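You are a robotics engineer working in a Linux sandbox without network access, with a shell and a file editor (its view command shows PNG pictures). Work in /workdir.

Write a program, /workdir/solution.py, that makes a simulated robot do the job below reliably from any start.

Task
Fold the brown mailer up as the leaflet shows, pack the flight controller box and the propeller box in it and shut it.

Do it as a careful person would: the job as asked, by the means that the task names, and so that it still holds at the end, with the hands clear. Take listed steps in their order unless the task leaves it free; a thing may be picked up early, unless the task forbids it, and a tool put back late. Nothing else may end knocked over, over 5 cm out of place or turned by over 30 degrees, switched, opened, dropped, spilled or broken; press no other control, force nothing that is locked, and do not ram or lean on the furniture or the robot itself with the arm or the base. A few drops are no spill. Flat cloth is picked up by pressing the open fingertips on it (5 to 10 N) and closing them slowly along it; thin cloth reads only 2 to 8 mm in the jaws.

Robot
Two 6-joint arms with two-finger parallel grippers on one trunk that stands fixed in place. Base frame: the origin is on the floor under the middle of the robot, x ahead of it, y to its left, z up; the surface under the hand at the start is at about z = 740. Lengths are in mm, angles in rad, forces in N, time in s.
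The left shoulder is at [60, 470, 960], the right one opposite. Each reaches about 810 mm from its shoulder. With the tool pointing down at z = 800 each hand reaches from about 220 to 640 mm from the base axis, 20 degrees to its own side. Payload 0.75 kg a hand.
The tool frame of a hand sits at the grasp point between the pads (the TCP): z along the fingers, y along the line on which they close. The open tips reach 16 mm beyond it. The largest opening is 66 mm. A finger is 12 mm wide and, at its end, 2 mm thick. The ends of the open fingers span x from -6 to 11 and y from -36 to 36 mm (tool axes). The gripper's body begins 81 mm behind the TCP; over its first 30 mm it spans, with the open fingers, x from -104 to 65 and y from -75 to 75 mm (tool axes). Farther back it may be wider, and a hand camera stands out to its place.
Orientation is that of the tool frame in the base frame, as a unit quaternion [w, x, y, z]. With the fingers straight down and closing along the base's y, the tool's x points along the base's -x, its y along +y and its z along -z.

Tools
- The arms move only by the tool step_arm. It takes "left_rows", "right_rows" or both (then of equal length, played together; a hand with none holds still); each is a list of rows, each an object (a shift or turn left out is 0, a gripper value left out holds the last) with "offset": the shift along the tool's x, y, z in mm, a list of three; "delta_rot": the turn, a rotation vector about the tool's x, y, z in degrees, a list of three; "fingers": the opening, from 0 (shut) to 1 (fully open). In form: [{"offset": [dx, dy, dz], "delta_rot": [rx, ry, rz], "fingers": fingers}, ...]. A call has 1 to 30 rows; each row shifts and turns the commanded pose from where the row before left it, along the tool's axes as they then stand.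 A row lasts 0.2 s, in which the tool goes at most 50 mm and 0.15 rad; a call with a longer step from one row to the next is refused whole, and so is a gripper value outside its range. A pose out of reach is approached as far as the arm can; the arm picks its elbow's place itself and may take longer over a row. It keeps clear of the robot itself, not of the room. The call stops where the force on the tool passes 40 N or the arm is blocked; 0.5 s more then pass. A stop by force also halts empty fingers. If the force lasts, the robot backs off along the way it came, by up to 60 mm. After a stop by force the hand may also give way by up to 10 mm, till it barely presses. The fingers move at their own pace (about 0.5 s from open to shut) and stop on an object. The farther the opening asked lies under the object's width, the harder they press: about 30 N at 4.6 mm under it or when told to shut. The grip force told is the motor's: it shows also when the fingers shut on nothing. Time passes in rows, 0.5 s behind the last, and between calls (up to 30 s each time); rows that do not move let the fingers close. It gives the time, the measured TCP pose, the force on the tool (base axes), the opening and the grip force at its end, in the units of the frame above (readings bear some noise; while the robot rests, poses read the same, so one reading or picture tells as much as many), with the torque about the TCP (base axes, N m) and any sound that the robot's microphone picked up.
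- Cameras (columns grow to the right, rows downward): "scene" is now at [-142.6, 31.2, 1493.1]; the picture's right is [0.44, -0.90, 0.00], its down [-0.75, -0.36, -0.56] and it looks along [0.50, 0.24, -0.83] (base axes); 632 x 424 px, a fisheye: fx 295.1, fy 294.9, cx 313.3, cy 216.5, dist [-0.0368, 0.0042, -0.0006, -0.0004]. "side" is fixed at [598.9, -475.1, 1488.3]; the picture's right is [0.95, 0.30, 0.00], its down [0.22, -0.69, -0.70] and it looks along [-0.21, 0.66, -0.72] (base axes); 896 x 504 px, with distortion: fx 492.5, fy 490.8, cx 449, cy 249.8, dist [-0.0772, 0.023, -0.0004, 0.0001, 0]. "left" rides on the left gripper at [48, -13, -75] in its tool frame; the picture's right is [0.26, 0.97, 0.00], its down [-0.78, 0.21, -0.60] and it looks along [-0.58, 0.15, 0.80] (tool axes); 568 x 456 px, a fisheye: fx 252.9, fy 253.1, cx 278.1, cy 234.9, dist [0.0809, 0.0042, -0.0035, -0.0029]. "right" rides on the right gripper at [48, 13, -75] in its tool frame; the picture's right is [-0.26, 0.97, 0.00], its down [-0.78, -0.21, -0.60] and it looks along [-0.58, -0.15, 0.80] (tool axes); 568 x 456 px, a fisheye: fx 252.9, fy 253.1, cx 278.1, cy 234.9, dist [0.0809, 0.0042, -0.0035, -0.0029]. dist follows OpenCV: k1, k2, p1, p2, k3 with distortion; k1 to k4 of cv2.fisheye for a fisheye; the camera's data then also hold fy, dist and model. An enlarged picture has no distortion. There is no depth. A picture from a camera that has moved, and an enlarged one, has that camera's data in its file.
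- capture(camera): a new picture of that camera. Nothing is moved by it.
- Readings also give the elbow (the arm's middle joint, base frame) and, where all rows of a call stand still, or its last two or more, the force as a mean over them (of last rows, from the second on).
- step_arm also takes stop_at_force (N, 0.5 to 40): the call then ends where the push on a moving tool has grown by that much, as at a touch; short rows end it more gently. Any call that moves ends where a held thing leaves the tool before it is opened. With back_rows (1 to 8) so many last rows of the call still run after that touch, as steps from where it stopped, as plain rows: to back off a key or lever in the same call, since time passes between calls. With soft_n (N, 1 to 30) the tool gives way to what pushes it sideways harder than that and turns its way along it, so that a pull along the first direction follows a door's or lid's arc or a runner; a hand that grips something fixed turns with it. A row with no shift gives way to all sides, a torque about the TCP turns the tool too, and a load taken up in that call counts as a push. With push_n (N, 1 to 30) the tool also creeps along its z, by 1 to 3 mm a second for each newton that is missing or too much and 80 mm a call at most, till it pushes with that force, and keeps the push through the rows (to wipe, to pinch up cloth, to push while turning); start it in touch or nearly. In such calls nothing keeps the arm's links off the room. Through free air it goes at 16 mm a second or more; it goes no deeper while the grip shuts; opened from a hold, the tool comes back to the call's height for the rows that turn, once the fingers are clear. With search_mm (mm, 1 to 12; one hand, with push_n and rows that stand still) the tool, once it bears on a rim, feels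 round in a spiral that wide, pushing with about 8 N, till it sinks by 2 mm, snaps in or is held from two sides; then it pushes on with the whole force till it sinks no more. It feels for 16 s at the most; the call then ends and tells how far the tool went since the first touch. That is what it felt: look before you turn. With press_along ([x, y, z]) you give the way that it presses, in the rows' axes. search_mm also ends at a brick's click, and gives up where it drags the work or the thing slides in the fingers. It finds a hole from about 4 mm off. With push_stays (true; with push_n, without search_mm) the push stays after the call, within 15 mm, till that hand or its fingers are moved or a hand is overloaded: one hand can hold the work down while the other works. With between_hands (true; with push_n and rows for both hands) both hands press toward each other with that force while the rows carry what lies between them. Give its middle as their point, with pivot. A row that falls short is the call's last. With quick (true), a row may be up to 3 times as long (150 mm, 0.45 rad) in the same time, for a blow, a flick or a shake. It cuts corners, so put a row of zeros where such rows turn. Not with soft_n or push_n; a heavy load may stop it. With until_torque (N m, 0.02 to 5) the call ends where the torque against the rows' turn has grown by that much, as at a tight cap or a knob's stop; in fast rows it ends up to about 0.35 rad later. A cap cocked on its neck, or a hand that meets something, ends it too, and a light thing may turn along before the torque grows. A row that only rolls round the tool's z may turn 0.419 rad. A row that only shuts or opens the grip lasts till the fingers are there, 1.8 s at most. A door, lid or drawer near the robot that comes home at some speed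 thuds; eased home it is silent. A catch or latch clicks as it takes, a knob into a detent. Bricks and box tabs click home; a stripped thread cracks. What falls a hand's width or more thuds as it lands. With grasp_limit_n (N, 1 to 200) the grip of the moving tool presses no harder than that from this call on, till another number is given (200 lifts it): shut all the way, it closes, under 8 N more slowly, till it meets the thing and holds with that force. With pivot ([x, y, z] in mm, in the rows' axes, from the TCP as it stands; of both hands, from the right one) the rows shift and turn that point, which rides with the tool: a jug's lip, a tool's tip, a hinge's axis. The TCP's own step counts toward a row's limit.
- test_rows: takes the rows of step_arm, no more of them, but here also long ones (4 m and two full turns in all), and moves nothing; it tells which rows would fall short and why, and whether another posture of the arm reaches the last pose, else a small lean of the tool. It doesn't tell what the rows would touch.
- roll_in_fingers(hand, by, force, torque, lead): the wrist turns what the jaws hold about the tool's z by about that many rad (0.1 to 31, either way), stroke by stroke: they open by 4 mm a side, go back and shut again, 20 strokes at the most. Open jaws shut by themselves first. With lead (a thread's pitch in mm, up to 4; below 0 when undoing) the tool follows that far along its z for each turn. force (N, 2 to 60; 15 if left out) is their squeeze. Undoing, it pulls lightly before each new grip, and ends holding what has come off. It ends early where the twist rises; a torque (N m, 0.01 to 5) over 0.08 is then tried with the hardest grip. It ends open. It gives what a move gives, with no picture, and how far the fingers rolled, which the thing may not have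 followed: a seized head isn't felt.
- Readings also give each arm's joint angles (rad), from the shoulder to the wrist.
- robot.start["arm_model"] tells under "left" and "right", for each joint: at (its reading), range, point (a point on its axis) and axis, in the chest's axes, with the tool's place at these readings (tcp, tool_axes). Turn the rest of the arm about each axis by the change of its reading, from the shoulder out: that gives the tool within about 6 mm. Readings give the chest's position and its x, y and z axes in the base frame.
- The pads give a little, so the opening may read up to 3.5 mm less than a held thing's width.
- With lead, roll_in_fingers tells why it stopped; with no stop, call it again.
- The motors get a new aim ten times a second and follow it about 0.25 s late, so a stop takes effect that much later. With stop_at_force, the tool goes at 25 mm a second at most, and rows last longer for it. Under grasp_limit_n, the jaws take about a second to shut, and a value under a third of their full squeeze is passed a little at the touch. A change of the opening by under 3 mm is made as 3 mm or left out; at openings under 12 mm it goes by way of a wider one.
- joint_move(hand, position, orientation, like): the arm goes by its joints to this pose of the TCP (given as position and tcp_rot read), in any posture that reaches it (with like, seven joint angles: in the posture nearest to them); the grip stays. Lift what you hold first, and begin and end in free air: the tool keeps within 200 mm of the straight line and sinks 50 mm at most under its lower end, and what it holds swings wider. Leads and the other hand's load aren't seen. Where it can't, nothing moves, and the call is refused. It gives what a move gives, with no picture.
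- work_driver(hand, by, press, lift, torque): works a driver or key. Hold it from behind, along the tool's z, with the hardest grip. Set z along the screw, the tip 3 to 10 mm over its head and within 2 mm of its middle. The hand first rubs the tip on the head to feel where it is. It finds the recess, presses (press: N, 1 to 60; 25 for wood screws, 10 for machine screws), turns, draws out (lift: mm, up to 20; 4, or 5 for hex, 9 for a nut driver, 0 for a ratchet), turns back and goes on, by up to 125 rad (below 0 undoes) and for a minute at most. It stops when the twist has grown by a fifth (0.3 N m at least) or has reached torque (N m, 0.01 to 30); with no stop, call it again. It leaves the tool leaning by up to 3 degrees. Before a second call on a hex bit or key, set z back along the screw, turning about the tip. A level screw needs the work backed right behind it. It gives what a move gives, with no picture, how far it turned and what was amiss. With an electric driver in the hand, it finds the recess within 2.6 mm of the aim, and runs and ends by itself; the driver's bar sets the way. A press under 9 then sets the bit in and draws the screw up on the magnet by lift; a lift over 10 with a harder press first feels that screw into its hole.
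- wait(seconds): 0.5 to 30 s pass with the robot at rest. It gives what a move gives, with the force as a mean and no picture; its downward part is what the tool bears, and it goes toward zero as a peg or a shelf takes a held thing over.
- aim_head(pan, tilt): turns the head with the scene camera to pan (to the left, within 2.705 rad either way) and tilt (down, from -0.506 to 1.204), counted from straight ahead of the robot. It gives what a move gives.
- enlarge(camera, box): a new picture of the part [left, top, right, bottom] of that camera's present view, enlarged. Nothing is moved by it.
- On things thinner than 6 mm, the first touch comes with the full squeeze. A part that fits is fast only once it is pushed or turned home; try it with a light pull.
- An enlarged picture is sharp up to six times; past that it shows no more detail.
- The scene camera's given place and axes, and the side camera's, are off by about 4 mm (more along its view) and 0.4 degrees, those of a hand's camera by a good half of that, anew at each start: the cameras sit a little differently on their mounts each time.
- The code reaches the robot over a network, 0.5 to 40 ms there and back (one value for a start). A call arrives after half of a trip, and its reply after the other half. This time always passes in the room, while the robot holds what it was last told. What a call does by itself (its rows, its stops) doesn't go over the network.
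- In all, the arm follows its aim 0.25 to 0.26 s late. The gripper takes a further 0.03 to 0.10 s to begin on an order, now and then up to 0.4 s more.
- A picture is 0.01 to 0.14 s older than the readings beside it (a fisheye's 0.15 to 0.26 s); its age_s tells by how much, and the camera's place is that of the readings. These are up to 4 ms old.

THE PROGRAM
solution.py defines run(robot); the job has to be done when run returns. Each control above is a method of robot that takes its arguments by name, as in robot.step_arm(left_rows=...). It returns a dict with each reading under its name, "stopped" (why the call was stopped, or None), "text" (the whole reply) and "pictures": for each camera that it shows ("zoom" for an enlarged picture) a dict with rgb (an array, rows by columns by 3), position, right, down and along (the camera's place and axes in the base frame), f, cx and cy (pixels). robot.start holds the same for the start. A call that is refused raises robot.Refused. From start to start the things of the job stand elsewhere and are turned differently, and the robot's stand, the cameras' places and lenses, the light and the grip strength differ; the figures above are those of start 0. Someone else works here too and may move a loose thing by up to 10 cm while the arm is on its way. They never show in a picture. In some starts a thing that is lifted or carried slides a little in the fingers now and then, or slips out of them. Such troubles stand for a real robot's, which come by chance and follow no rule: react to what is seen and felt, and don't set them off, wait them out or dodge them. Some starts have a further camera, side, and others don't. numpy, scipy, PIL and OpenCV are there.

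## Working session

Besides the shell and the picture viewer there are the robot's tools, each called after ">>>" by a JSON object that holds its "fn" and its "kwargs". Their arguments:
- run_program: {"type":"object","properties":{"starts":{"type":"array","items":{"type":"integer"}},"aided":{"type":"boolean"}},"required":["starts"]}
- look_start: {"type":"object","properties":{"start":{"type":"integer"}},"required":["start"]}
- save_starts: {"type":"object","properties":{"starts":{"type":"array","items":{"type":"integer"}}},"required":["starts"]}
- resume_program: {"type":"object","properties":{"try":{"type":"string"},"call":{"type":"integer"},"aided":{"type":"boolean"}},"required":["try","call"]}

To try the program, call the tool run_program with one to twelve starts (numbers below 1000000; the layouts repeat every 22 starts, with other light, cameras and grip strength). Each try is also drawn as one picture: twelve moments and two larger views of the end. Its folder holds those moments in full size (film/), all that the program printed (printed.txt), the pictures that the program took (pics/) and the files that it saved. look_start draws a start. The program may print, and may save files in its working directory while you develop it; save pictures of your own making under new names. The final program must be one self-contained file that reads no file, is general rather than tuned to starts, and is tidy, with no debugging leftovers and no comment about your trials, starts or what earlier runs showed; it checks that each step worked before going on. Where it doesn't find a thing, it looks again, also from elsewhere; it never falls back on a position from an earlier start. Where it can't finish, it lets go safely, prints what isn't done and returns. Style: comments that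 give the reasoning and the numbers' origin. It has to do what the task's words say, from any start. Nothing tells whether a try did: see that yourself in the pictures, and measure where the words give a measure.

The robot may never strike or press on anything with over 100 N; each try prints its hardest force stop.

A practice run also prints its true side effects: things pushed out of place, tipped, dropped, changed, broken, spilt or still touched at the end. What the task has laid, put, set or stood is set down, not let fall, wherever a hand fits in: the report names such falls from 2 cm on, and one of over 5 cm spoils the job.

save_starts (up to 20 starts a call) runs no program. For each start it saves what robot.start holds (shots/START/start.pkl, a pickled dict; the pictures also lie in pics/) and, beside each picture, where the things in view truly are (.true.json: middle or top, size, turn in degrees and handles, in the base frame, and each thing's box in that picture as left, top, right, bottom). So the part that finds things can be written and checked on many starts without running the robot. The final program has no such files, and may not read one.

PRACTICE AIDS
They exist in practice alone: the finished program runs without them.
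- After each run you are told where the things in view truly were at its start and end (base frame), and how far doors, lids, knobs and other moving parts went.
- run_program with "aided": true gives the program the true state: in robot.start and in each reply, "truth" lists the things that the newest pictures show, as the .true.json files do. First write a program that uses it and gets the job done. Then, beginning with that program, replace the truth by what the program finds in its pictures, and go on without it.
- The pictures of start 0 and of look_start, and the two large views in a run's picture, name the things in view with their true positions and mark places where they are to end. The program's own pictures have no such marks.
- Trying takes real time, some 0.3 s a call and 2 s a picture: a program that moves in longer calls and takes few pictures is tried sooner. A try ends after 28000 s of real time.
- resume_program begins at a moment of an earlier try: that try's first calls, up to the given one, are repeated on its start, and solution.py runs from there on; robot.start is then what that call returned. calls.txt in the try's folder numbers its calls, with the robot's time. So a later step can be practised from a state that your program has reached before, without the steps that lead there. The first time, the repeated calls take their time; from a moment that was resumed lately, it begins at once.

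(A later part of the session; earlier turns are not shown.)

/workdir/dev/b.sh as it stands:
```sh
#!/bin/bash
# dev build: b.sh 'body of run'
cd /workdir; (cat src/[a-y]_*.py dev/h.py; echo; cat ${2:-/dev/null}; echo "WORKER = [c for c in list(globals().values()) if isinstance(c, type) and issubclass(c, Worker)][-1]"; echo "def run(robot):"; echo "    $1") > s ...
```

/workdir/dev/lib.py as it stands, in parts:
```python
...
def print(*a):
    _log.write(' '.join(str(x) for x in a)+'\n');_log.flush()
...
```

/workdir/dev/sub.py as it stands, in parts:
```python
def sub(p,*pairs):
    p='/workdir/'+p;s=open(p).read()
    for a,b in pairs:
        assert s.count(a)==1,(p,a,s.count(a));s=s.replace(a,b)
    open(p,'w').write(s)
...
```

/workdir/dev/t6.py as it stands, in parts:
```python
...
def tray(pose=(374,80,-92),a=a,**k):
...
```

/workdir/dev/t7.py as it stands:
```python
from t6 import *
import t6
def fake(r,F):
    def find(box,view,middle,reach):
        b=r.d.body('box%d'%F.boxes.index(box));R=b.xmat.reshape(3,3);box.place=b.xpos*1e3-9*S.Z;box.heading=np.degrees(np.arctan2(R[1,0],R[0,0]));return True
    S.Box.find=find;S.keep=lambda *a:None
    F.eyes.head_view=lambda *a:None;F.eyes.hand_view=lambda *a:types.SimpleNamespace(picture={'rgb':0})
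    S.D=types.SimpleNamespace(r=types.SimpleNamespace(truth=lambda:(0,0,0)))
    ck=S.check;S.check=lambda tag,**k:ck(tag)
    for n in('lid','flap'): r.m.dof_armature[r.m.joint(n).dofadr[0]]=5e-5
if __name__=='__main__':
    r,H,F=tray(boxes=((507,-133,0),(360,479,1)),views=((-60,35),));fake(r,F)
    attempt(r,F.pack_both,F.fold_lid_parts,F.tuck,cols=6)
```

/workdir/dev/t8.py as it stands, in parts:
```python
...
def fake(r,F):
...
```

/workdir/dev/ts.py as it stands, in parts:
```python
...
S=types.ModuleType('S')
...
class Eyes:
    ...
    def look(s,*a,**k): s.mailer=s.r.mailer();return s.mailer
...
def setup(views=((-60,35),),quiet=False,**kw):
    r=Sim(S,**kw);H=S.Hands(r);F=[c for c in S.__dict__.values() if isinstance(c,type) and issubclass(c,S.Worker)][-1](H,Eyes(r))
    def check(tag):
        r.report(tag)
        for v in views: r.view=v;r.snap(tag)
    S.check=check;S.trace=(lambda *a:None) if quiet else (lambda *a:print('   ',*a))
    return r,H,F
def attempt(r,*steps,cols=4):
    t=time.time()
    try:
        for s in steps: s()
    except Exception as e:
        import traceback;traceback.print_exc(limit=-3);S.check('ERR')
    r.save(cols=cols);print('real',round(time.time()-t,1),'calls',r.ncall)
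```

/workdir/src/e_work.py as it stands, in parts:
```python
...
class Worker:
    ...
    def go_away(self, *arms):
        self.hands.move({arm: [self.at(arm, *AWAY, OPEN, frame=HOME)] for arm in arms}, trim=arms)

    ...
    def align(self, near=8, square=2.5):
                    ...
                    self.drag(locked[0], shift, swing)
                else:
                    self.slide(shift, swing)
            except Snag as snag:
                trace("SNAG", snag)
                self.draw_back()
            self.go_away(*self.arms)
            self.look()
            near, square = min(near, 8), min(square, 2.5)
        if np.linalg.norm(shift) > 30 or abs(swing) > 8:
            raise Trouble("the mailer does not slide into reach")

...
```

```bash
cd /workdir; cat src/d_find.py src/f_pack.py
```

```text
class Box:
    """One of the things to pack. It is all of one colour, but for a white strip along its top."""

    def __init__(self, name, length, width, channel, parking, berth):
        self.name, self.size, self.channel = name, vec(length, width, 18), channel
        self.parking, self.berth = parking, berth
        self.place, self.heading = None, 0.0    # the middle of its underside, and where its length points

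    def faces(self, place, heading, eye, strip):
        """The faces that are seen from the eye, less this share of the top, as corners in the base frame."""
        ring = np.array([(-1, -1, 0), (1, -1, 0), (1, 1, 0), (-1, 1, 0)]) / 2
        faces = [np.maximum(ring, (-1, strip - 0.5, 0)) + Z]
        faces += [np.array([a, b, b + Z, a + Z]) for a, b in zip(ring, np.roll(ring, -1, axis=0))]
        faces = [place + face * self.size @ about(Z, heading).T for face in faces]
        return [f for f in faces if np.cross(f[1] - f[0], f[2] - f[1]) @ (eye - f[0]) > 0]

    def match(self, view, middle, reach, step, headings):
        """The pose within `reach` of `middle` that best covers what has the box's colour, with the share
        of the box that is seen there. Colour in a band around it counts against it, and a light strip for
        it. What the robot hides, or the card from the head camera, is left out."""
        half = int(75 / step)
        corner = middle + vec(*(-reach - half * step), self.size[2])
        colours = view.from_above(corner, 2 * (reach + half * step) + step, step)
        own, others = colours[..., self.channel], np.delete(colours, self.channel, axis=2).mean(axis=2)
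        tinted = ((own - others) / (own + others + 20) > 0.17).astype(np.uint8)
        tinted = cv2.morphologyEx(tinted, cv2.MORPH_CLOSE, np.ones((int(11 / step) | 1,) * 2))    # the lettering
        hidden = (colours.max(axis=2) < 50) | (view.arm is None) & (colours[..., 0] > 1.6 * colours[..., 2])
        hidden = hidden.astype(np.uint8)
        for patch in cv2.findContours(tinted, cv2.RETR_EXTERNAL, cv2.CHAIN_APPROX_SIMPLE)[0]:
            cv2.fillConvexPoly(hidden, cv2.convexHull(patch), 1)        # glare bites pieces out of a patch
        cover, light = np.where(tinted, 1, hidden - 1.0), np.log(colours.min(axis=2) + 40)

        def silhouette(heading, strip):
            shape = np.zeros((2 * half + 1,) * 2, np.uint8)
            for face in self.faces(middle, heading, view.place, strip):
                rays = face - view.place
                cells = (view.place + rays * (corner[2] - view.place[2]) / rays[:, 2:] - middle) / step + half
                cv2.fillConvexPoly(shape, np.round(16 * cells[:, 1::-1]).astype(np.int32), 1, shift=4)
            return shape

        def under(image, pattern):
            return cv2.matchTemplate(image.astype(np.float32), pattern.astype(np.float32), cv2.TM_CCORR)

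        best = (-np.inf, 0, middle, 0)
        for heading in headings:
            whole, coloured = silhouette(heading, 0), silhouette(heading, 0.31)
            around, strip = cv2.dilate(whole, np.ones((int(24 / step) | 1,) * 2)), whole - coloured
            lighter = under(light, strip / strip.sum() - (around - whole) / (around - whole).sum())
            for shape, bonus in ((coloured, 0.3 * np.minimum(lighter, 0.6)), (whole, 0)):   # or lying on its face
                share = (under(cover, shape) - under(tinted, around - shape)) / shape.sum()
                cell = np.unravel_index(np.argmax(share + bonus), share.shape)
                if (share + bonus)[cell] > best[0]:
                    best = (share + bonus)[cell], share[cell], middle + vec(*(step * np.array(cell) - reach), 0), heading
        return best[1:]

    def find(self, view, middle, reach):
        """Look for the box in a view, first roughly and then finely. Returns whether it was seen."""
        _, place, _ = self.match(view, middle, vec(*reach), 4, range(0, 360, 15))
        _, place, heading = self.match(view, place, vec(24, 24), 2, range(0, 360, 6))
        share, place, heading = self.match(view, place, vec(5, 5), 1, heading + np.arange(-6, 7))
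        trace("box", self.name[:4], share, place, heading)
        if share > 0.5:
            self.place, self.heading = place, heading
        return share > 0.5


GRIP_HEIGHT = 6.0                           # fingertips above a box's underside
LOW, HIGH = 38, 88                          # fingertips while a box passes over the table, and over the tray's wall
PACKING_LEAN = 14                           # toward the front, which keeps the hand's camera off the lid
# The hand as blocks (corner, opposite corner) in tool axes from the fingertips: rail, motor and two cameras.
BULK = np.array([[(-24, -76, -115), (14, 76, -90)], [(-42, -30, -230), (30, 30, -115)],
                 [(-118, -21, -156), (-40, 21, -112)], [(36, -27, -112), (65, 27, -85)]], float)
TRUNK_X = 200                               # the robot keeps a low hand at least this far ahead of its middle


class Packer(Folder):
    """Moves the two boxes: out of the blank's way at first, and into the tray later."""

    def __init__(self, hands, eyes):
        super().__init__(hands, eyes)
        # Parked (x, y, heading), a box is clear of the blank at HOME and of the hands that fold it. The
        # berths in the tray leave room for a finger between the boxes and for the wings beside them.
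        self.boxes = {self.right: Box("flight controller box", 68, 52, 2, (567, -125, 0), (28, 2)),
                      self.left: Box("propeller box", 92, 40, 1, (400, 505, 56), (33, 3))}

    def in_tray(self, place):
        return self.mailer.angles["left outer"] > 45 and np.all(np.abs(self.mailer.local(place)[:2]) < (SIDE_X, WALL_Y))

    def holds(self, arm):
        """The pads give, so the opening reads a little less than the box's width."""
        return abs(self.hands.gap(arm) - self.boxes[arm].size[1] + 1) < 3.5 and self.hands.grip(arm) > 4

    def glance(self, arm, place, reach):
        """Look for this hand's box near a place with the hand's own camera."""
        self.hands.wait(0.6)
        view = self.eyes.hand_view(arm)
        keep(view.picture["rgb"])
        return self.boxes[arm].find(view, place, (reach, reach))

    def seek(self, arm):
        """Find this hand's box: with the head camera on its half of the table, else with the hand's."""
        box, middle = self.boxes[arm], HOME.origin + vec(70, -220 * arm.side, 0)
        self.go_away(*self.arms)
        if box.find(self.eyes.head_view(middle, 340), middle, (220, 310)):
            return
        for place, below in (((170, -40, 190), (20, 0, 0)), ((250, 100, 150), (250, 130, 0)), ((380, 0, 150), (380, 20, 0))):
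            self.go(arm, [self.at(arm, place, (-60, PACKING_LEAN, 120), OPEN, frame=HOME)], free=True)
            if self.glance(arm, self.at(arm, below, (0, 0, 0), frame=HOME).place, 170):
                return self.go_away(arm)
        raise Trouble(f"the {box.name} is not seen")

    def room_for(self, arm, place, axes, gap):
        """Whether the hand can come straight down on this place without touching the card or the robot."""
        card = np.vstack([RIMS[name][0] @ rotation.T + shift for name, (rotation, shift) in self.mailer.panel_frames().items()])
        card = card[card[:, 2] > TABLE + 8]
        fingers = [[(-7 - d / 2.7, -gap / 2 - 3 - d / 2.4, -d), (6 + d / 3.7, gap / 2 + 3 + d / 2.4, 10 - d)] for d in range(10, 70, 10)]
        blocks = np.vstack([BULK + np.array([[-4], [4]]), fingers])
        for height in range(0, 120, 10):
            seen = ((card - place - height * Z) @ axes)[:, None]
            if arm.joints_for(place + height * Z, axes, 0.05) is None or np.any(np.all((seen > blocks[:, 0]) & (seen < blocks[:, 1]), axis=2)):
                return False
        return place[0] + np.minimum(BULK[:, 0] * axes[0], BULK[:, 1] * axes[0]).sum(axis=1).min() > TRUNK_X - 15

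    def pick(self, arm, leans):
        """Take the box by its long sides. The hand leans along it, so that the pads lie flat. Returns the lean."""
        box = self.boxes[arm]
        inside = self.in_tray(box.place)
        gap = box.size[1] + 12 if inside else OPEN

        def pose(height, gap=gap):
            return Pose(vec(*box.place[:2], TABLE + CARD * inside + height), attitude(end + 180, lean, end), gap)

        for _ in range(4):                  # until the box lies still under the hand
            ways = [(lean, end) for lean in leans for end in box.heading + vec(0, 180)
                    if self.room_for(arm, box.place + GRIP_HEIGHT * Z, attitude(end + 180, lean, end), gap)]
            if not ways:
                raise Snag(f"there is no room to grasp the {box.name}")
            lean, end = max(ways, key=lambda way: (way[0] == ways[0][0], cos(way[1] - box.parking[2])))
            place = box.place
            if inside:
                self.come(arm, (-90, PACKING_LEAN, 90), gap, (170, -15, 115))
            self.go(arm, [pose(115), pose(80)], free=True)
            if not self.glance(arm, place, 40):
                self.draw_back()
                self.seek(arm)
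            elif np.linalg.norm(box.place - place) < 12 and abs(sin(box.heading - end)) < 0.2:
                end += wrap(2 * (box.heading - end)) / 2
                break
        else:
            raise Snag(f"the {box.name} is not where it was seen")
        self.go(arm, [pose(80), pose(28)], 16, free=True)
        self.hands.move({arm: [pose(GRIP_HEIGHT)]}, 7)
        trace("pick", self.hands.where(arm)[0] - box.place, lean, end)
        if self.hands.where(arm)[0][2] > pose(GRIP_HEIGHT + 7).place[2]:
            raise Snag(f"a finger has come down on top of the {box.name}")
        self.hands.move({arm: [pose(GRIP_HEIGHT, 0)] * 6}, grasp_limit_n=20)
        self.carry(arm, [pose(HIGH if inside else LOW, 0)], 10)
        return lean

    def carry(self, arm, path, step):
        if self.holds(arm):
            self.hands.move({arm: path}, step, trim=[arm], again=0)
        trace("carry", self.hands.gap(arm), self.hands.grip(arm))
        if not self.holds(arm):
            raise Snag(f"the {self.boxes[arm].name} is not in the fingers")

    def set_down(self, arm, place, axes):
        """Lower the box until it bears on this place, let go of it and lift the hand."""
        gap = self.boxes[arm].size[1] + 8
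        self.carry(arm, [Pose(place + (GRIP_HEIGHT + 18) * Z, axes, 0)], 10)
        self.go(arm, [Pose(place + GRIP_HEIGHT * Z, axes, 0, -2 * Z)], 4)
        trace("down", self.hands.where(arm)[0] - place, self.hands.gap(arm))
        if self.hands.where(arm)[0][2] > place[2] + GRIP_HEIGHT + 12:
            raise Snag(f"the {self.boxes[arm].name} does not go down")
        self.hands.move({arm: [Pose(place + GRIP_HEIGHT * Z, axes, gap)] * 4}, grasp_limit_n=200)
        self.go(arm, [Pose(place + height * Z, axes, gap) for height in (30, 85)], 10, free=True)

    def take_to_parking(self, arm, lean):
        x, y, heading = self.boxes[arm].parking
        card = np.vstack(list(self.mailer.corners().values()))
        spots = [vec(x, y - arm.side * out, TABLE) for out in range(0, 30, 5)]
        place = next((spot for spot in spots if np.linalg.norm(card - spot, axis=1).min() > 50), spots[-1])
        axes = attitude(heading + 180, abs(lean), heading + 180 * (lean < 0))
        if self.tip(arm)[2] > LOW + 20:
            self.carry(arm, [self.at(arm, spot, self.stance_now(arm)) for spot in ((170, -10, HIGH), (235, 0, LOW))], 16)
        if self.mailer.angles["back"] > 20 and self.tip(arm)[0] < 230:      # round the standing lid's wing
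            self.carry(arm, [self.at(arm, (240, self.tip(arm)[1], LOW), self.stance_now(arm))], 16)
        self.carry(arm, [Pose(place + LOW * Z, axes, 0)], 20)
        self.set_down(arm, place, axes)

    def parked(self, arm):
        box = self.boxes[arm]
        return np.linalg.norm(box.place[:2] - box.parking[:2]) < 30 and abs(sin(box.heading - box.parking[2])) < 0.3

    def stowed(self, arm):
        """Whether the box lies in the tray where it is clear of the wing and the flap."""
        box, turned = self.boxes[arm], self.boxes[arm].heading - self.mailer.heading - 90
        x, y, _ = self.mailer.local(box.place) * vec(arm.side, 1, 1)
        return abs(x - box.berth[0]) < 12 and abs(sin(turned)) < 0.22 and -52 < y - box.size[0] / 2 < 59 - box.size[0]

    def take_to_tray(self, arm):
        box, stance = self.boxes[arm], (-90, PACKING_LEAN, 90)
        x, y = box.berth
        if self.tip(arm)[2] < LOW + 20:
            self.carry(arm, [self.at(arm, place, stance) for place in (
                (240, max(40, self.tip(arm)[1] - 80), LOW), (235, 30, LOW), (170, -10, LOW + 10), (155, -10, HIGH))], 20)
        self.carry(arm, [self.at(arm, place, stance) for place in ((x, -8, HIGH), (x, y, HIGH))], 20)
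        # The box may have slid along between the fingers, and the long one has only 7 mm to spare at each end.
        self.hands.wait(0.6)
        middle = self.hands.where(arm)[0] - GRIP_HEIGHT * Z
        share, place, _ = box.match(self.eyes.hand_view(arm), middle, vec(16, 16), 1, self.mailer.heading + vec(-90, 90))
        trace("in hand", share, self.mailer.axes.T @ (place - middle))
        y -= (place - middle) @ self.mailer.axes[:, 1] * (share > 0.5)
        berth = self.at(arm, (x, y, CARD), stance)
        self.carry(arm, [self.at(arm, (x, y, HIGH), stance)], 10)
        self.set_down(arm, berth.place, berth.axes)
        seen = self.glance(arm, berth.place, 30)
        trace("in tray", self.mailer.local(box.place), box.heading - self.mailer.heading)
        self.leave(arm, (x, -10, 95), (170, -15, 100))
        return seen and self.stowed(arm)

    def move_box(self, arm, into_tray=False):
        """Bring this hand's box to its parking place, or by way of that into the tray."""
        box, lean = self.boxes[arm], PACKING_LEAN
        for attempt in range(7):
            trace("--", box.name, into_tray, attempt)
            self.seek(arm)
            if self.parked(arm) and not into_tray:
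                return
            try:
                self.look()
                if into_tray:
                    self.align(14, 6.5)
                straight = into_tray and (self.parked(arm) or self.in_tray(box.place) and attempt % 2)
                lean = self.pick(arm, (PACKING_LEAN,) if straight else (PACKING_LEAN, -14, 25, -25, 35))
                if not straight:
                    self.take_to_parking(arm, lean)
                elif self.take_to_tray(arm):
                    return
            except Snag as snag:
                print(f"moving the {box.name}: {snag}")
                trace("SNAG", snag)
                check("snag")
                if self.holds(arm):
                    here, axes = self.hands.where(arm)
                    self.carry(arm, [Pose(vec(*here[:2], TABLE + (HIGH if self.tip(arm)[0] < 150 else LOW)), axes, 0)], 10)
                    self.take_to_parking(arm, lean)
                self.draw_back()
        raise Trouble(f"the {box.name} could not be moved")

    def make_room(self):
        """The flight controller box lies where the blank has to go, the other where the left hand has to."""
        self.move_box(self.right)
        self.look()
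        self.align()
        for arm in self.arms:
            self.move_box(arm)

    def pack_both(self):
        for arm in self.boxes:
            self.move_box(arm, into_tray=True)
```

```bash
cd /workdir; cat src/g_lid.py dev/h.py; cat dev/t8.py dev/t9.py dev/t6.py dev/sub.py
```

```text
HINGE, LID = vec(0, WALL_Y, HEIGHT + CARD / 2), FLAP_Y - LID_Y      # the lid's crease on the tray, and its length
ALOFT = (235, 40, 200)                      # here a level hand can turn without sweeping the table
IN_TRAY, INTO_TRAY = (-84, 19, 92), ((170, -50, 100), (30, -50, 90), (30, -34, 66))


def slope(degrees):
    """The direction of a panel that is tipped forward from the upright by this angle."""
    return vec(0, -sin(degrees), cos(degrees))


class Closer(Packer):
    """Folds the lid's flap and wings and tucks them in."""

    def come_aloft(self, arm, path):
        """Raise the hand beside the mailer, turn it there and bring it in along the path."""
        self.go(arm, [self.at(arm, ALOFT, self.stance_now(arm), self.hands.gap(arm)),
                      Pose(self.at(arm, ALOFT, (0, 0, 0)).place, path[0].axes, path[0].gap), *path], 28, free=True)

    @property
    def lid(self):
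        """How far the lid is tipped forward from the upright."""
        return self.mailer.angles["lid"] + self.mailer.angles["back"] - 90

    def hold_tray(self, arm):
        """Press on the box on this side. The hand comes in along the front wall, clear of the folded flap."""
        x = self.boxes[arm].berth[0]
        self.come(arm, IN_TRAY, 0, *INTO_TRAY, (x, -8, 31))
        self.hold(arm, x, -8, IN_TRAY, newtons=15, level=CARD + 18)

    def free_tray(self, arm):
        self.leave(arm, self.tip(arm) + 2 * Z, self.tip(arm) + 10 * Z, *INTO_TRAY[::-1])

    def fold_flap(self, arm):
        """Pinch the flap from the side and twist it over. The hand points a little toward the lid, so that
        its body passes the wing, which is still flat."""
        lid, start = self.lid, self.mailer.angles["flap"]

        def pose(flap, gap=0, back=0):
            along = slope(lid + flap)
            z, y = -cos(20) * X - sin(20) * along, -slope(lid + flap + 90)
            place = HINGE + LID * slope(lid) + 42 * along + 55 * X - back * z
            return self.at(arm, place, np.array([np.cross(y, z), y, z]).T, gap)

        self.come_aloft(arm, [pose(start, 44, back) for back in (150, 50)])
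        self.go(arm, [pose(start, 44)], 12, free=True)
        self.hands.move({arm: [pose(start)] * 6}, grasp_limit_n=30)
        check("pinched")
        self.go(arm, [pose(flap) for flap in np.linspace(start, 135, 15)], 10)
        check("135")
        self.hands.wait(8)
        self.go(arm, [pose(flap) for flap in np.linspace(135, 70, 7)], 10)
        self.go(arm, [pose(70, 36)] * 4 + [pose(70, 36, back) for back in (50, 150)], 16, free=True)
        check("flap")

    def fold_wing(self, arm):
        """The front finger takes the wing round, and the other goes behind the lid, so that the two can
        squeeze the wing flat. The first push makes the lid nod by some 14 degrees."""
        lid = self.lid

        def pose(angle, radius, gap=None, load=0):
            nod = load * np.interp(angle, (-30, 10, 45, 90, 120), (0, 13, 10, 3, 0))
            up, ahead = slope(lid + nod), slope(lid + nod + 90)
            along, inward = cos(angle) * X + sin(angle) * ahead, cos(angle) * ahead - sin(angle) * X
            place = HINGE + 58 * up + WING_X * X + radius * along - 3 * inward
            axes = about(X, lid) @ attitude(np.interp(angle, (20, 110), (15, 0)), 68, 0)
            gap = max(30, radius * sin(angle) + np.interp(angle, (90, 130), (14, 6))) if gap is None else gap
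            return self.at(arm, place, axes, gap, load * CREASE_MOMENT * 100 / radius * inward * (angle < 120), finger=1)

        self.come_aloft(arm, [pose(-15, 125), pose(-32, 70), pose(-32, 46)])
        self.go(arm, [pose(angle, np.interp(angle, (95, 135), (45, 34)), load=1) for angle in range(-15, 51, 13)], 8)
        check("w50")
        self.go(arm, [pose(angle, np.interp(angle, (95, 135), (45, 34)), load=1) for angle in range(60, 141, 10)], 8)
        check("w140")
        self.hands.move({arm: [pose(155, 34, 20)] + [pose(172, 34, 0)] * 6}, 6, grasp_limit_n=12)
        check("w172")
        self.hands.wait(2)
        self.go(arm, [pose(angle, 34) for angle in (150, 150, 130, 110, 90, 70)] + [pose(35, 70), pose(15, 140)], 12, free=True)
        check("wing")

    def fold_lid_parts_on(self, arm):
        holder = self.hands.other(arm)
        self.hold_tray(holder)
        if self.mailer.angles["flap"] < 50:
            self.fold_flap(arm)
            self.eyes.look({"lid": -17, "flap": 65})
        if self.mailer.angles[arm.name + " wing"] < 86:
            self.fold_wing(arm)
        self.leave(arm)
        self.free_tray(holder)

    def fold_lid_parts(self):
        for arm in (self.right, self.left):
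            wing = arm.name + " wing"
            self.persist(f"folding the flap and the {wing}", lambda attempt: self.fold_lid_parts_on(arm),
                         {"lid": -15, "flap": 65, wing: 95}, lambda angles: angles["flap"] >= 50 and angles[wing] >= 86)

    def tuck(self):
        """The left hand straddles the crease between lid and flap, so that its opening sets the flap's angle,
        and carries the lid round until the flap is inside the front wall. The right hand presses it home."""
        arm, helper, start = self.left, self.right, self.lid

        def pose(lid, flap, wider=0, back=0, down=0, x=30):
            apex = lid + flap / 2 + 90
            axes = about(X, apex - 180) @ attitude(0, np.interp(lid, (-10, 55), (45, 3)), 0)
            place = HINGE + LID * slope(lid) + 33 * sin(flap / 2) * slope(apex) + x * X - back * axes[:, 2]
            return self.at(arm, place, axes, min(OPEN, 66 * cos(flap / 2) + CARD + wider), -down * slope(lid))

        def on_lid(lid, lift=0, push=0, x=55):
            place = HINGE + 75 * slope(lid) - (CARD / 2 + lift) * slope(lid + 90) + x * X
            return self.at(helper, place, (12, 50, 0), 0, push * slope(lid + 90))

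        flap = self.mailer.angles["flap"]
        self.come(helper, (12, 50, 0), 0)
        if start < 62:
            self.come_aloft(arm, [pose(start, flap, 20, 35, x=x) for x in (130, 30)])
            self.go(arm, [pose(start, flap, 20)], 12, free=True)
            check("over")
            self.go(arm, [pose(start, a) for a in np.linspace(flap, 115, 6)] + [pose(start, 115, down=2)], 5)
            self.go(arm, [pose(a, 115, down=np.interp(a, (10, 40), (3, 0))) for a in np.linspace(start, max(start, 45), 10)], 7)
            check("45")
            self.go(arm, [pose(a, 118) for a in np.linspace(max(start, 45), 72, 6)], 5)
            check("70")
        lid = max(start, 68)
        self.go(helper, [on_lid(lid, 45, x=120), on_lid(lid, 16)], 16, free=True)
        self.go(helper, [on_lid(max(start, 70), push=3)], 4)
        if start < 62:
            self.go(arm, [pose(72, 118, 12)] * 4 + [pose(72, 118, 12, back) for back in (20, 50, 130)], 10, free=True)
            self.leave(arm)
        check("opened")
        self.go(helper, [on_lid(80, push=4), on_lid(90, push=8)], 4)
        self.hands.wait(10)                 # the crease settles
        self.go(helper, [on_lid(90, lift) for lift in (0, 10, 60)], 8, free=True)
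        self.leave(helper)
        self.hands.wait(5)                  # a lid that the flap does not hold would rise in this time

    def shut(self):
        self.persist("shutting the lid", lambda attempt: self.tuck(), {"lid": 90, "flap": 88}, lambda angles: self.lid > 85)
        self.go_away(*self.arms)
        check("end")

# ---- dev harness ----
import threading, os, pickle, time, traceback, builtins
np.set_printoptions(precision=1, suppress=True, linewidth=200)
def trace(*a):
    with open('log.txt','a') as f: builtins.print(*[round(float(x),2) if isinstance(x,(float,np.floating)) else x for x in a],file=f)
SHORT={'front wall':'front','back wall':'back','outer wall':'outer','wall top':'top','inner wall':'inner','lid wing':'wing','tuck flap':'flap','lid flap':'flap'}
def ab(n): return ''.join(w[0] for w in n.split()).upper() if ' ' in n else n
class Proxy:
    def __init__(s,r,n): s.r=r;s.n=n;s.start=r.start;s.Refused=r.Refused;s.things=[];s.t=0
    def __getattr__(s,name):
        f=getattr(s.r,name)
        def call(**k):
            s.n+=1;r=f(**k);t=r.get('truth');s.t=r.get('time_s',s.t)
            if t and r.get('pictures'): s.things=t['things'] if isinstance(t,dict) else t
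            if r.get('stopped'): trace('  STOP call',s.n,r['stopped'])
            if name=='step_arm' and any(w in r.get('text','') for w in('short','reach','meet','could not')): trace('  SHORT call',s.n,[l[:300] for l in r['text'].split('\n') if any(w in l for w in('short','reach','meet','could not'))])
            if 'click' in r.get('text','') or 'thud' in r.get('text',''): trace('  SOUND call',s.n,[l for l in r['text'].split('\n') if 'click' in l or 'thud' in l])
            return r
        return call
    def truth(s):
        ang={};M=None;other={}
        for x in s.things:
            n=x['name']
            if n=='brown mailer': M=x
            elif 'now' in x and n.startswith('brown'):
                n=n[13:]
                for a,b in SHORT.items(): n=n.replace(a,b)
                ang[n]=x['now']
            elif n.endswith(' box'): other[n]=x
        return M,ang,other
class Dev:
    def __init__(s,robot,watch,state=None):
        global check,D
        t=threading.Timer(watch,lambda:os._exit(3));t.daemon=True;t.start();D=s;s.k=0;s.t0=time.time()
        st=pickle.load(open(state,'rb')) if state else None
        s.r=Proxy(robot,st['n'] if st else 0);check=s.check;s.side='side' in robot.start.get('pictures',{}) or bool(st and st['side'])
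        s.H=Hands.__new__(Hands)
        if st:
            s.H.robot,s.H.reading,s.H.clicks=s.r,st['reading'],0
            for h in('left','right'):
                a=Arm.__new__(Arm);a.__dict__.update(st[h]);setattr(s.H,h,a)
            s.E=Eyes.__new__(Eyes);s.E.__dict__.update(st['eyes']);s.E.hands,s.E.robot=s.H,s.r;s.E.mailer=Mailer(*st['mailer']);s.E.wide=View(st['wide'])
            if 'shades' not in st['eyes']:
                s.E.wide.locate(s.E.setup);w,k=(im[95:190,60:250] for im in warmth_map(s.E.wide));s.E.shades=np.percentile(w[k],[25,93]);s.E.mailer.angles=dict.fromkeys(CREASES,0.)
        else:
            s.H=Hands(s.r);s.E=Eyes(s.H)
        if st: s.E.mailer.angles={c:a if abs(a)>2.5 or c in('lid',) and st['mailer'][3]['back']>5 else 0. for c,a in s.E.mailer.angles.items()}
        s.F=WORKER(s.H,s.E)
    def stage(s,name):
        m=s.E.mailer
        pickle.dump(dict(n=s.r.n,reading=s.H.reading,left=s.H.left.__dict__,right=s.H.right.__dict__,side=s.side,wide=s.E.wide.picture,mailer=(*m.origin[:2],m.heading,m.angles),
            eyes={k:v for k,v in s.E.__dict__.items() if k not in('hands','robot','mailer','wide')}),open(f'st_{name}.pkl','wb'))
        trace(f'== stage {name} call {s.r.n} t{s.r.t:.0f} real {time.time()-s.t0:.0f}')
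    def check(s,tag,half=190,z=40,side=False):
        v=s.E.head_view(s.E.mailer.origin+s.E.mailer.axes@vec(0,20,z),half);M,ang,other=s.r.truth();ims=[v.picture['rgb']]
        if side and s.side:
            if not hasattr(s,'sv'): s.sv=s.r.capture(camera='side')['pictures']['side']
            w=View(s.sv);w.locate(np.zeros(30));p=s.E.mailer.origin+z*Z;c=w.project(p);k=half*s.sv['f']/np.linalg.norm(p-w.place)
            ims.append(s.r.enlarge(camera='side',box=[int(x) for x in np.r_[np.clip(c-k,0,[896,504]),np.clip(c+k,0,[896,504])]])['pictures']['zoom']['rgb'])
            M2,a2,o2=s.r.truth();M=M or M2;ang=a2|ang;other=o2|other
        for im in ims:
            im=cv2.resize(np.ascontiguousarray(im[...,::-1]),(420,420),interpolation=cv2.INTER_AREA);cv2.putText(im,tag,(4,16),0,.55,(0,255,255),1,cv2.LINE_AA);cv2.imwrite(f'chk{s.k:03d}.png',im);s.k+=1
        pickle.dump(dict(pic=v.picture,setup=s.E.setup,shades=s.E.shades,est=(*s.E.mailer.origin[:2],s.E.mailer.heading,s.E.mailer.angles),M=M,ang=ang,other=other,tag=tag,reading={k:x for k,x in s.H.reading.items() if k!='truth'}),open(f'obs{s.r.n:04d}.pkl','wb'))
        s.ang=ang;s.M=M
        trace(f'[{tag}]',M and f"M{M['centre']} y{M['yaw']} t{M['tilt']}",' '.join(f'{ab(n)}={ang[n]:.0f}' for n in CREASES if abs(ang.get(n,0))>1.5 and not(n[-3:] in('ear','ter','top','ner') and abs(ang[n]-(81 if n[-1]=='p' else 99 if n[-3:]=='ner' else 90))<1.6)),s.tips())
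    def told(s):
        M,ang,other=s.r.truth()
        return f"\n      true M{M['centre'][:2]} {M['yaw']} "+' '.join(f'{ab(n)}={ang[n]:.0f}' for n in CREASES if abs(ang.get(n,0))>2.5) if M else ''
    def tips(s):
        out=''
        for a in s.F.arms:
            p=s.F.tip(a);want=s.E.mailer.local(a.true_pose(a.q)[0])*vec(a.side,1,1)
            if p[0]<300: out+=f" | {a.name[0]} {p.round(0)} e{(p-want).round(0)} F{(s.E.mailer.axes.T@np.array(s.H.reading[a.name+'_contact_force'])*vec(a.side,1,1)).round(0)} g{s.H.gap(a):.0f}"
        return out.replace('.','').replace('  ',' ')
    def do(s,*steps):
        try:
            for f in steps:
                (getattr(s.F,f) if isinstance(f,str) else f)();s.stage(f if isinstance(f,str) else f.__name__)
        except Exception:
            trace(traceback.format_exc(limit=-4));s.check('ERR')

def probe(arm,*poses):
    rows=[];p0,r0=arm.command
    for P in poses:
        q=arm.joints_for(P.place,P.axes)
        if q is None: return 'no IK'
        p,r=arm.chain(q)[:2];rows.append({'offset':(r0.T@(p-TIP*r[:,2]-p0+TIP*r0[:,2])).tolist(),'delta_rot':np.degrees(rotvec_of(r0.T@r)).tolist()});p0,r0=p,r
    return D.r.r.test_rows(**{arm.name+'_rows':rows})['text']

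def angle(name):
    v=D.E.head_view(D.E.mailer.origin+D.E.mailer.axes@(PANELS[name].pivot*1.3+vec(0,PANELS[name].outline[:,1].mean(),0)),60);return D.r.truth()[1].get(name)

def keep(rgb):
    cv2.imwrite(f'chk{D.k:03d}.png',cv2.resize(np.ascontiguousarray(rgb[...,::-1]),(420,420),interpolation=cv2.INTER_AREA));D.k+=1
# stand-in: parking and packing from all layouts
from t7 import *
import json,sys
def lay(n):
    T={}
    for f in glob.glob(f'/workdir/shots/{n}/pics/*.true.json'):
        for x in json.load(open(f))['things']: T[x['name']]=x
    return [(*T[k]['centre'][:2],T[k]['yaw']) for k in('brown mailer','flight controller box','propeller box')]
def fake(r,F):
    def find(box,view,middle,reach):
        b=r.d.body('box%d'%list(F.boxes.values()).index(box));R=b.xmat.reshape(3,3);box.place=b.xpos*1e3-9*S.Z;box.heading=np.degrees(np.arctan2(R[1,0],R[0,0]));return True
    S.Box.find=find;S.keep=lambda *a:None
    S.Box.match=lambda box,view,middle,*a:(1,middle,0)
    F.eyes.head_view=lambda *a:None;F.eyes.hand_view=lambda *a:types.SimpleNamespace(picture={'rgb':0})
    S.D=types.SimpleNamespace(r=types.SimpleNamespace(truth=lambda:(0,0,0)),stage=lambda n:None);S.Hands.grip=lambda s,a:10
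    ck=S.check;S.check=lambda tag,**k:ck(tag)
    for n in('lid','flap'): r.m.dof_armature[r.m.joint(n).dofadr[0]]=5e-5
if __name__=='__main__':
  for n in map(int,sys.argv[1:]):
    M,a,b=lay(n);print('== layout',n,a,b)
    r,H,F=setup(pose=(M[0]+4,M[1],M[2]),boxes=(a,b),quiet=True);fake(r,F)
    S.trace=lambda *a:print('  ',*a) if a[0] in('pick','SNAG') else None
    for arm in(F.right,F.left):
        try: F.move_box(arm)
        except Exception as e: print('ERR',repr(e))
    r.report('parked')
from t8 import *
r,H,F=setup(pose=(372,84,-90),boxes=((567,-125,0),(400,505,56)),quiet=True,fixed=False);fake(r,F)
S.trace=lambda *a:print('  ',*a) if a[0] in('--','SNAG') else None
F.go_away(*F.arms)
attempt(r,F.raise_walls,F.fold_ears,F.roll_sides,F.pack_both,F.fold_lid_parts,F.shut,cols=7)
from ts import *
import mujoco
a={'back':88,'front':88,'lid':-18,'left wing':18}
for sd in('left','right'):
    a|={f'{sd} outer':90,f'{sd} top':90,f'{sd} inner':90}
    for e in('front','back'): a[f'{sd} {e} ear']=90
def tray(pose=(374,80,-92),a=a,**k):
    r,H,F=setup(pose=pose,angles=a,**k)
    for n in a:
        if n in('lid','flap') or 'wing' in n: continue
        j=r.m.joint(n);r.m.jnt_range[j.id]=np.radians([a[n]-.2,a[n]+.2]);r.d.qpos[j.qposadr[0]]=np.radians(a[n]);r.rest[S.CREASES.index(n)]=a[n]
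        if 'ear' in n: g=r.m.geom('c '+n).id;r.m.geom_contype[g]=r.m.geom_conaffinity[g]=0
    F.go_away(*F.arms);F.eyes.look()
    rep=r.report
    def report(tag):
        M=r.mailer();print(f'[{tag}] t{r.d.time:.0f} M({M.origin[0]:.0f},{M.origin[1]:.0f},{M.heading:.0f}) tilt{M.tilt:.0f}',' '.join(f'{S.ab(n)}={M.angles[n]:.0f}' for n in('lid','flap','left wing','right wing')),
          '| hits',', '.join(f'{a}~{b.replace("c ","")} {v:.1f}' for (a,b),v in r.hits.items() if v>.02),'| NEAR',', '.join(f'{a}~{b.replace("c ","")} {v:.0f}' for (a,b),v in r.near.items()));r.hits={};r.near={}
    r.report=report
    return r,H,F
if __name__=='__main__':
    r,H,F=tray()
    attempt(r,F.fold_lid_parts,F.tuck,cols=5)
def sub(p,*pairs):
    p='/workdir/'+p;s=open(p).read()
    for a,b in pairs:
        assert s.count(a)==1,(p,a,s.count(a));s=s.replace(a,b)
    open(p,'w').write(s)
def between(p,a,b,new):
    p='/workdir/'+p;s=open(p).read();i=s.index(a);j=s.index(b,i) if b else len(s);open(p,'w').write(s[:i]+new+s[j:])
```

```bash
cd /workdir/dev; nproc; free -g | head -2; cat ts.py | head -60; cat > t10.py <<'E'
from t8 import *
from t6 import tray
import sys
if sys.argv[1]=='a':
    r,H,F=tray(boxes=((567,-125,0),(400,505,56)),quiet=True);fake(r,F)
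    S.trace=lambda *a:print('  ',*a) if a[0] in('--','SNAG','in tray') else None
    attempt(r,F.pack_both,F.fold_lid_parts,F.shut,cols=7)
elif sys.argv[1]=='b':
    a={'back':88,'front':88,'lid':-18,'left wing':18}
    for sd in('left','right'):
        for e in('front','back'): a[f'{sd} {e} ear']=90
    r,H,F=setup(pose=(372,84,-90),angles=a,quiet=True);fake(r,F)
    S.trace=lambda *a:print('  ',*a) if a[0] in('--','SNAG','in tray') else None
    F.go_away(*F.arms);F.eyes.look()
    attempt(r,F.roll_sides,cols=7)
else:
    r,H,F=tray(pose=(400,110,-75),boxes=((567,-125,0),(400,505,56)),quiet=True,fixed=False);fake(r,F)
    S.trace=lambda *a:print('  ',*a) if a[0] in('--','SNAG','align') else None
    attempt(r,F.align,cols=7)
E
for k in a b c; do (timeout 240 python3 t10.py $k > /tmp/t10$k.txt 2>&1 &) ; done; sleep 100; tail -n 40 /tmp/t10?.txt | cut -c1-220
```

```text
2
               total        used        free      shared  buff/cache   available
Mem:               3           0           3           0           0           3
"""helpers for stand-in runs"""
import types,time,sys,glob;sys.path.insert(0,'/workdir/dev')
import numpy as np;np.set_printoptions(precision=1,suppress=True)
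S=types.ModuleType('S')
for fn in sorted(glob.glob('/workdir/src/[a-y]_*.py')): exec(compile(open(fn).read(),fn,'exec'),S.__dict__)
from sim import Sim
S.ab=lambda n:''.join(w[0] for w in n.split()).upper() if ' ' in n else n
class Eyes:
    def __init__(s,r): s.r=r;s.look()
    def look(s,*a,**k): s.mailer=s.r.mailer();return s.mailer
    hand_view=head_view=lambda *a:None
    look_at_blank=look
def setup(views=((-60,35),),quiet=False,**kw):
    r=Sim(S,**kw);H=S.Hands(r);F=[c for c in S.__dict__.values() if isinstance(c,type) and issubclass(c,S.Worker)][-1](H,Eyes(r))
    def check(tag):
        r.report(tag)
        for v in views: r.view=v;r.snap(tag)
    S.check=check;S.trace=(lambda *a:None) if quiet else (lambda *a:print('   ',*a))
    return r,H,F
def attempt(r,*steps,cols=4):
    t=time.time()
    try:
        for s in steps: s()
    except Exception as e:
        import traceback;traceback.print_exc(limit=-3);S.check('ERR')
    r.save(cols=cols);print('real',round(time.time()-t,1),'calls',r.ncall)
==> /tmp/t10a.txt <==
Traceback (most recent call last):
  File "/workdir/dev/ts.py", line 23, in attempt
    for s in steps: s()
                    ~^^
  File "/workdir/src/g_lid.py", line 139, in shut
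    self.persist("shutting the lid", lambda attempt: self.tuck(), {"lid": 90, "flap": 88}, lambda angles: self.lid > 85)
    ~~~~~~~~~~~~^^^^^^^^^^^^^^^^^^^^^^^^^^^^^^^^^^^^^^^^^^^^^^^^^^^^^^^^^^^^^^^^^^^^^^^^^^^^^^^^^^^^^^^^^^^^^^^^^^^^^^^^
  File "/workdir/src/e_work.py", line 112, in persist
    raise Trouble(f"{what} did not work in {tries} tries")
S.Trouble: shutting the lid did not work in 3 tries
   [click left ]
   [click right ]
   -- flight controller box True 0
   in tray [27.7  2.2  2.8] 89.88739113970276
   -- propeller box True 0
   in tray [-33.7   3.    2.8] 90.11973541973097
   -- folding the flap and the right wing 0
[pinched] t86 M(374,80,-92) tilt0 lid=-17 flap=-1 LW=18 RW=-0 | hits right f~box0 15.0, left f~box1 16.9, right f~flap 24.5 | NEAR 
[135] t93 M(374,80,-92) tilt0 lid=-15 flap=132 LW=18 RW=-0 | hits right f~flap 30.3, left f~box1 10.2 | NEAR 
[flap] t107 M(374,80,-92) tilt0 lid=-18 flap=79 LW=18 RW=-0 | hits right f~flap 31.1, left f~box1 10.6 | NEAR 
[w50] t116 M(374,80,-92) tilt0 lid=-2 flap=79 LW=18 RW=44 | hits left f~box1 10.7, right f~right wing 3.3 | NEAR 
[w140] t118 M(374,80,-92) tilt0 lid=-16 flap=79 LW=18 RW=137 | hits right f~right wing 3.2, left f~box1 10.7 | NEAR 
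[w172] t120 M(374,80,-92) tilt0 lid=-18 flap=79 LW=18 RW=172 | hits right f~right wing 31.0, left f~box1 10.7, right f~lid 30.7 | NEAR 
[wing] t126 M(374,80,-92) tilt0 lid=-8 flap=79 LW=18 RW=98 | hits right f~lid 29.0, right f~right wing 31.1, left f~box1 10.8 | NEAR 
   -- folding the flap and the left wing 0
[w50] t152 M(374,80,-92) tilt0 lid=-1 flap=79 LW=53 RW=98 | hits left f~box1 10.8, right f~box0 13.9, left f~left wing 2.6 | NEAR 
[w140] t154 M(374,80,-92) tilt0 lid=-11 flap=79 LW=126 RW=98 | hits right f~box0 10.9, left f~left wing 3.4, left f~lid 2.5 | NEAR 
[w172] t156 M(374,80,-92) tilt0 lid=-9 flap=79 LW=172 RW=98 | hits left f~left wing 57.8, right f~box0 10.6, left f~lid 52.7 | NEAR 
[wing] t162 M(374,80,-92) tilt0 lid=-8 flap=79 LW=98 RW=98 | hits left f~lid 29.6, left f~left wing 31.0, right f~box0 10.5 | NEAR 
   -- shutting the lid 0
[over] t177 M(374,80,-92) tilt0 lid=-6 flap=79 LW=98 RW=98 | hits right f~box0 10.3, left f~lid 0.7 | NEAR 
[45] t183 M(374,80,-92) tilt0 lid=52 flap=108 LW=98 RW=98 | hits left f~lid 0.9, left f~flap 4.0 | NEAR 
[70] t186 M(374,80,-92) tilt0 lid=77 flap=106 LW=98 RW=98 | hits left f~lid 0.4, left f~flap 2.6 | NEAR 
[opened] t197 M(374,80,-92) tilt0 lid=79 flap=95 LW=98 RW=98 | hits left f~flap 3.5, left f~lid 1.4, right f~lid 2.8, left f~front 15.3 | NEAR 
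   -- shutting the lid 1
[opened] t224 M(374,80,-92) tilt0 lid=79 flap=95 LW=98 RW=98 | hits right f~lid 6.4 | NEAR 
   -- shutting the lid 2
[opened] t251 M(374,80,-92) tilt0 lid=79 flap=95 LW=98 RW=98 | hits right f~lid 6.7 | NEAR 
[ERR] t273 M(374,80,-92) tilt0 lid=71 flap=98 LW=98 RW=98 | hits right f~lid 6.8 | NEAR 
real 14.7 calls 99

==> /tmp/t10b.txt <==
      hits right f~base 13.8
[down] t235 M(372,84,-90) tilt0 front=8/81 back=3/71 lid=-3/-2 LFE=90/90 LBE=90/90 LT=64/64 LW=18/18 RFE=90/90 RBE=90/90
      hits right f~base 13.7, left f~left outer 2.7
      NEAR left fisheye~left front ear 4
[down] t241 M(372,84,-90) tilt0 front=8/81 back=3/71 lid=-3/-2 LFE=90/90 LBE=90/90 LT=64/64 LW=18/18 RFE=90/90 RBE=90/90
      hits right f~base 13.6, left f~left outer 5.7
      NEAR left fisheye~left front ear 5, left rail~right d405 12, right d405~left rail 12
[down] t247 M(372,84,-90) tilt0 front=7/81 back=3/71 lid=-3/-2 LFE=90/90 LBE=90/90 LT=64/64 LW=18/18 RFE=90/90 RBE=90/90
      hits right f~base 13.5, left f~left outer 9.4, left f~left front ear 3.1
      NEAR left fisheye~left front ear 5, left rail~right d405 0, right d405~left rail 0
locking the left side wall: the tabs did not click
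   SNAG the tabs did not click
[snag] t256 M(372,84,-90) tilt0 front=8/81 back=3/71 lid=-3/-2 LFE=90/90 LBE=90/90 LT=64/64 LW=18/18 RFE=90/90 RBE=90/90
      hits right f~base 13.3, left f~left front ear 1.0, left f~left outer 9.0
      NEAR left fisheye~left front ear 6, left rail~right d405 10, right d405~left rail 10
   -- locking the left side wall 3
[126] t308 M(372,84,-90) tilt0 front=8/81 back=3/71 lid=-3/-2 LFE=90/90 LBE=90/90 LT=68/68 LI=-6/-6 LW=18/18 RFE=90/90 RBE=90/90
      hits right f~base 15.3, left f~left inner 44.5, left f~table 9.3, left f~left top 7.7
[190] t320 M(372,84,-90) tilt0 front=8/81 back=3/71 lid=-3/-2 LFE=90/90 LBE=90/90 LT=68/68 LI=-3/-3 LW=18/18 RFE=90/90 RBE=90/90
      hits right f~base 14.1, left f~left inner 11.1
[232] t323 M(372,84,-90) tilt0 front=8/81 back=3/71 lid=-3/-2 LFE=90/90 LBE=90/90 LT=68/68 LI=-3/-3 LW=18/18 RFE=90/90 RBE=90/90
      hits right f~base 13.8
[265] t325 M(372,84,-90) tilt0 front=8/81 back=3/71 lid=-3/-2 LFE=90/90 LBE=90/90 LT=68/68 LI=-3/-3 LW=18/18 RFE=90/90 RBE=90/90
      hits right f~base 13.7
[down] t328 M(372,84,-90) tilt0 front=8/81 back=3/71 lid=-3/-2 LFE=90/90 LBE=90/90 LT=68/68 LI=-3/-3 LW=18/18 RFE=90/90 RBE=90/90
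      hits right f~base 13.6, left f~left outer 2.8
      NEAR left fisheye~left front ear 4
[down] t334 M(372,84,-90) tilt0 front=8/81 back=3/71 lid=-3/-2 LFE=90/90 LBE=90/90 LT=68/68 LI=-3/-3 LW=18/18 RFE=90/90 RBE=90/90
      hits right f~base 13.5, left f~left outer 5.5
      NEAR left fisheye~left front ear 5
[down] t341 M(372,84,-90) tilt0 front=8/81 back=3/71 lid=-3/-2 LFE=90/90 LBE=90/90 LT=68/68 LI=-3/-3 LW=18/18 RFE=90/90 RBE=90/90
      hits right f~base 13.4, left f~left outer 9.5, left f~left front ear 3.2
      NEAR left fisheye~left front ear 0, left rail~right d405 0, right d405~left rail 0
locking the left side wall: the tabs did not click
   SNAG the tabs did not click
[snag] t350 M(372,84,-90) tilt0 front=8/81 back=3/71 lid=-3/-2 LFE=90/90 LBE=90/90 LT=68/68 LI=-3/-3 LW=18/18 RFE=90/90 RBE=90/90
      hits right f~base 13.2, left f~left front ear 0.8, left f~left outer 9.1
      NEAR left fisheye~left front ear 6, left rail~right d405 10, right d405~left rail 10
[ERR] t366 M(372,84,-90) tilt0 front=8/81 back=3/71 lid=-3/-2 LFE=90/90 LBE=90/90 LT=68/68 LI=-3/-3 LW=18/18 RFE=90/90 RBE=90/90
real 20.3 calls 161

==> /tmp/t10c.txt <==
   [click left ]
   [click right ]
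   align [-28. -26.   0.] -15.000092826027185
   align [5.9 0.2 0. ] 4.685257462866275
   align [ 7.2 -0.1  0. ] 4.825946174962439
   align [7.5 0.  0. ] 4.854350216017252
   align [ 7.7 -0.1  0. ] 4.893620777194769
   align [7.6 0.  0. ] 4.87786689117803
   align [7.7 0.2 0. ] 4.938138301969786
   align [7.9 0.2 0. ] 4.971051752189908
   align [7.8 0.3 0. ] 4.862354329632296
   align [7.8 0.3 0. ] 4.9071967336859075
real 8.7 calls 71
```

```bash
cd /workdir; python3 - <<'E'
import sys;sys.path.insert(0,'dev')
from sub import *
sub('src/e_work.py',("            near, square = min(near, 8), min(square, 2.5)\n","            if not locked:\n                near, square = min(near, 8), min(square, 2.5)\n"))
E
dev/b.sh "Dev(robot,3000).do('survey','make_room','raise_walls','fold_ears','roll_sides','pack_both','fold_lid_parts','shut')"
```

```text
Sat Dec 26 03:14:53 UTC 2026
```

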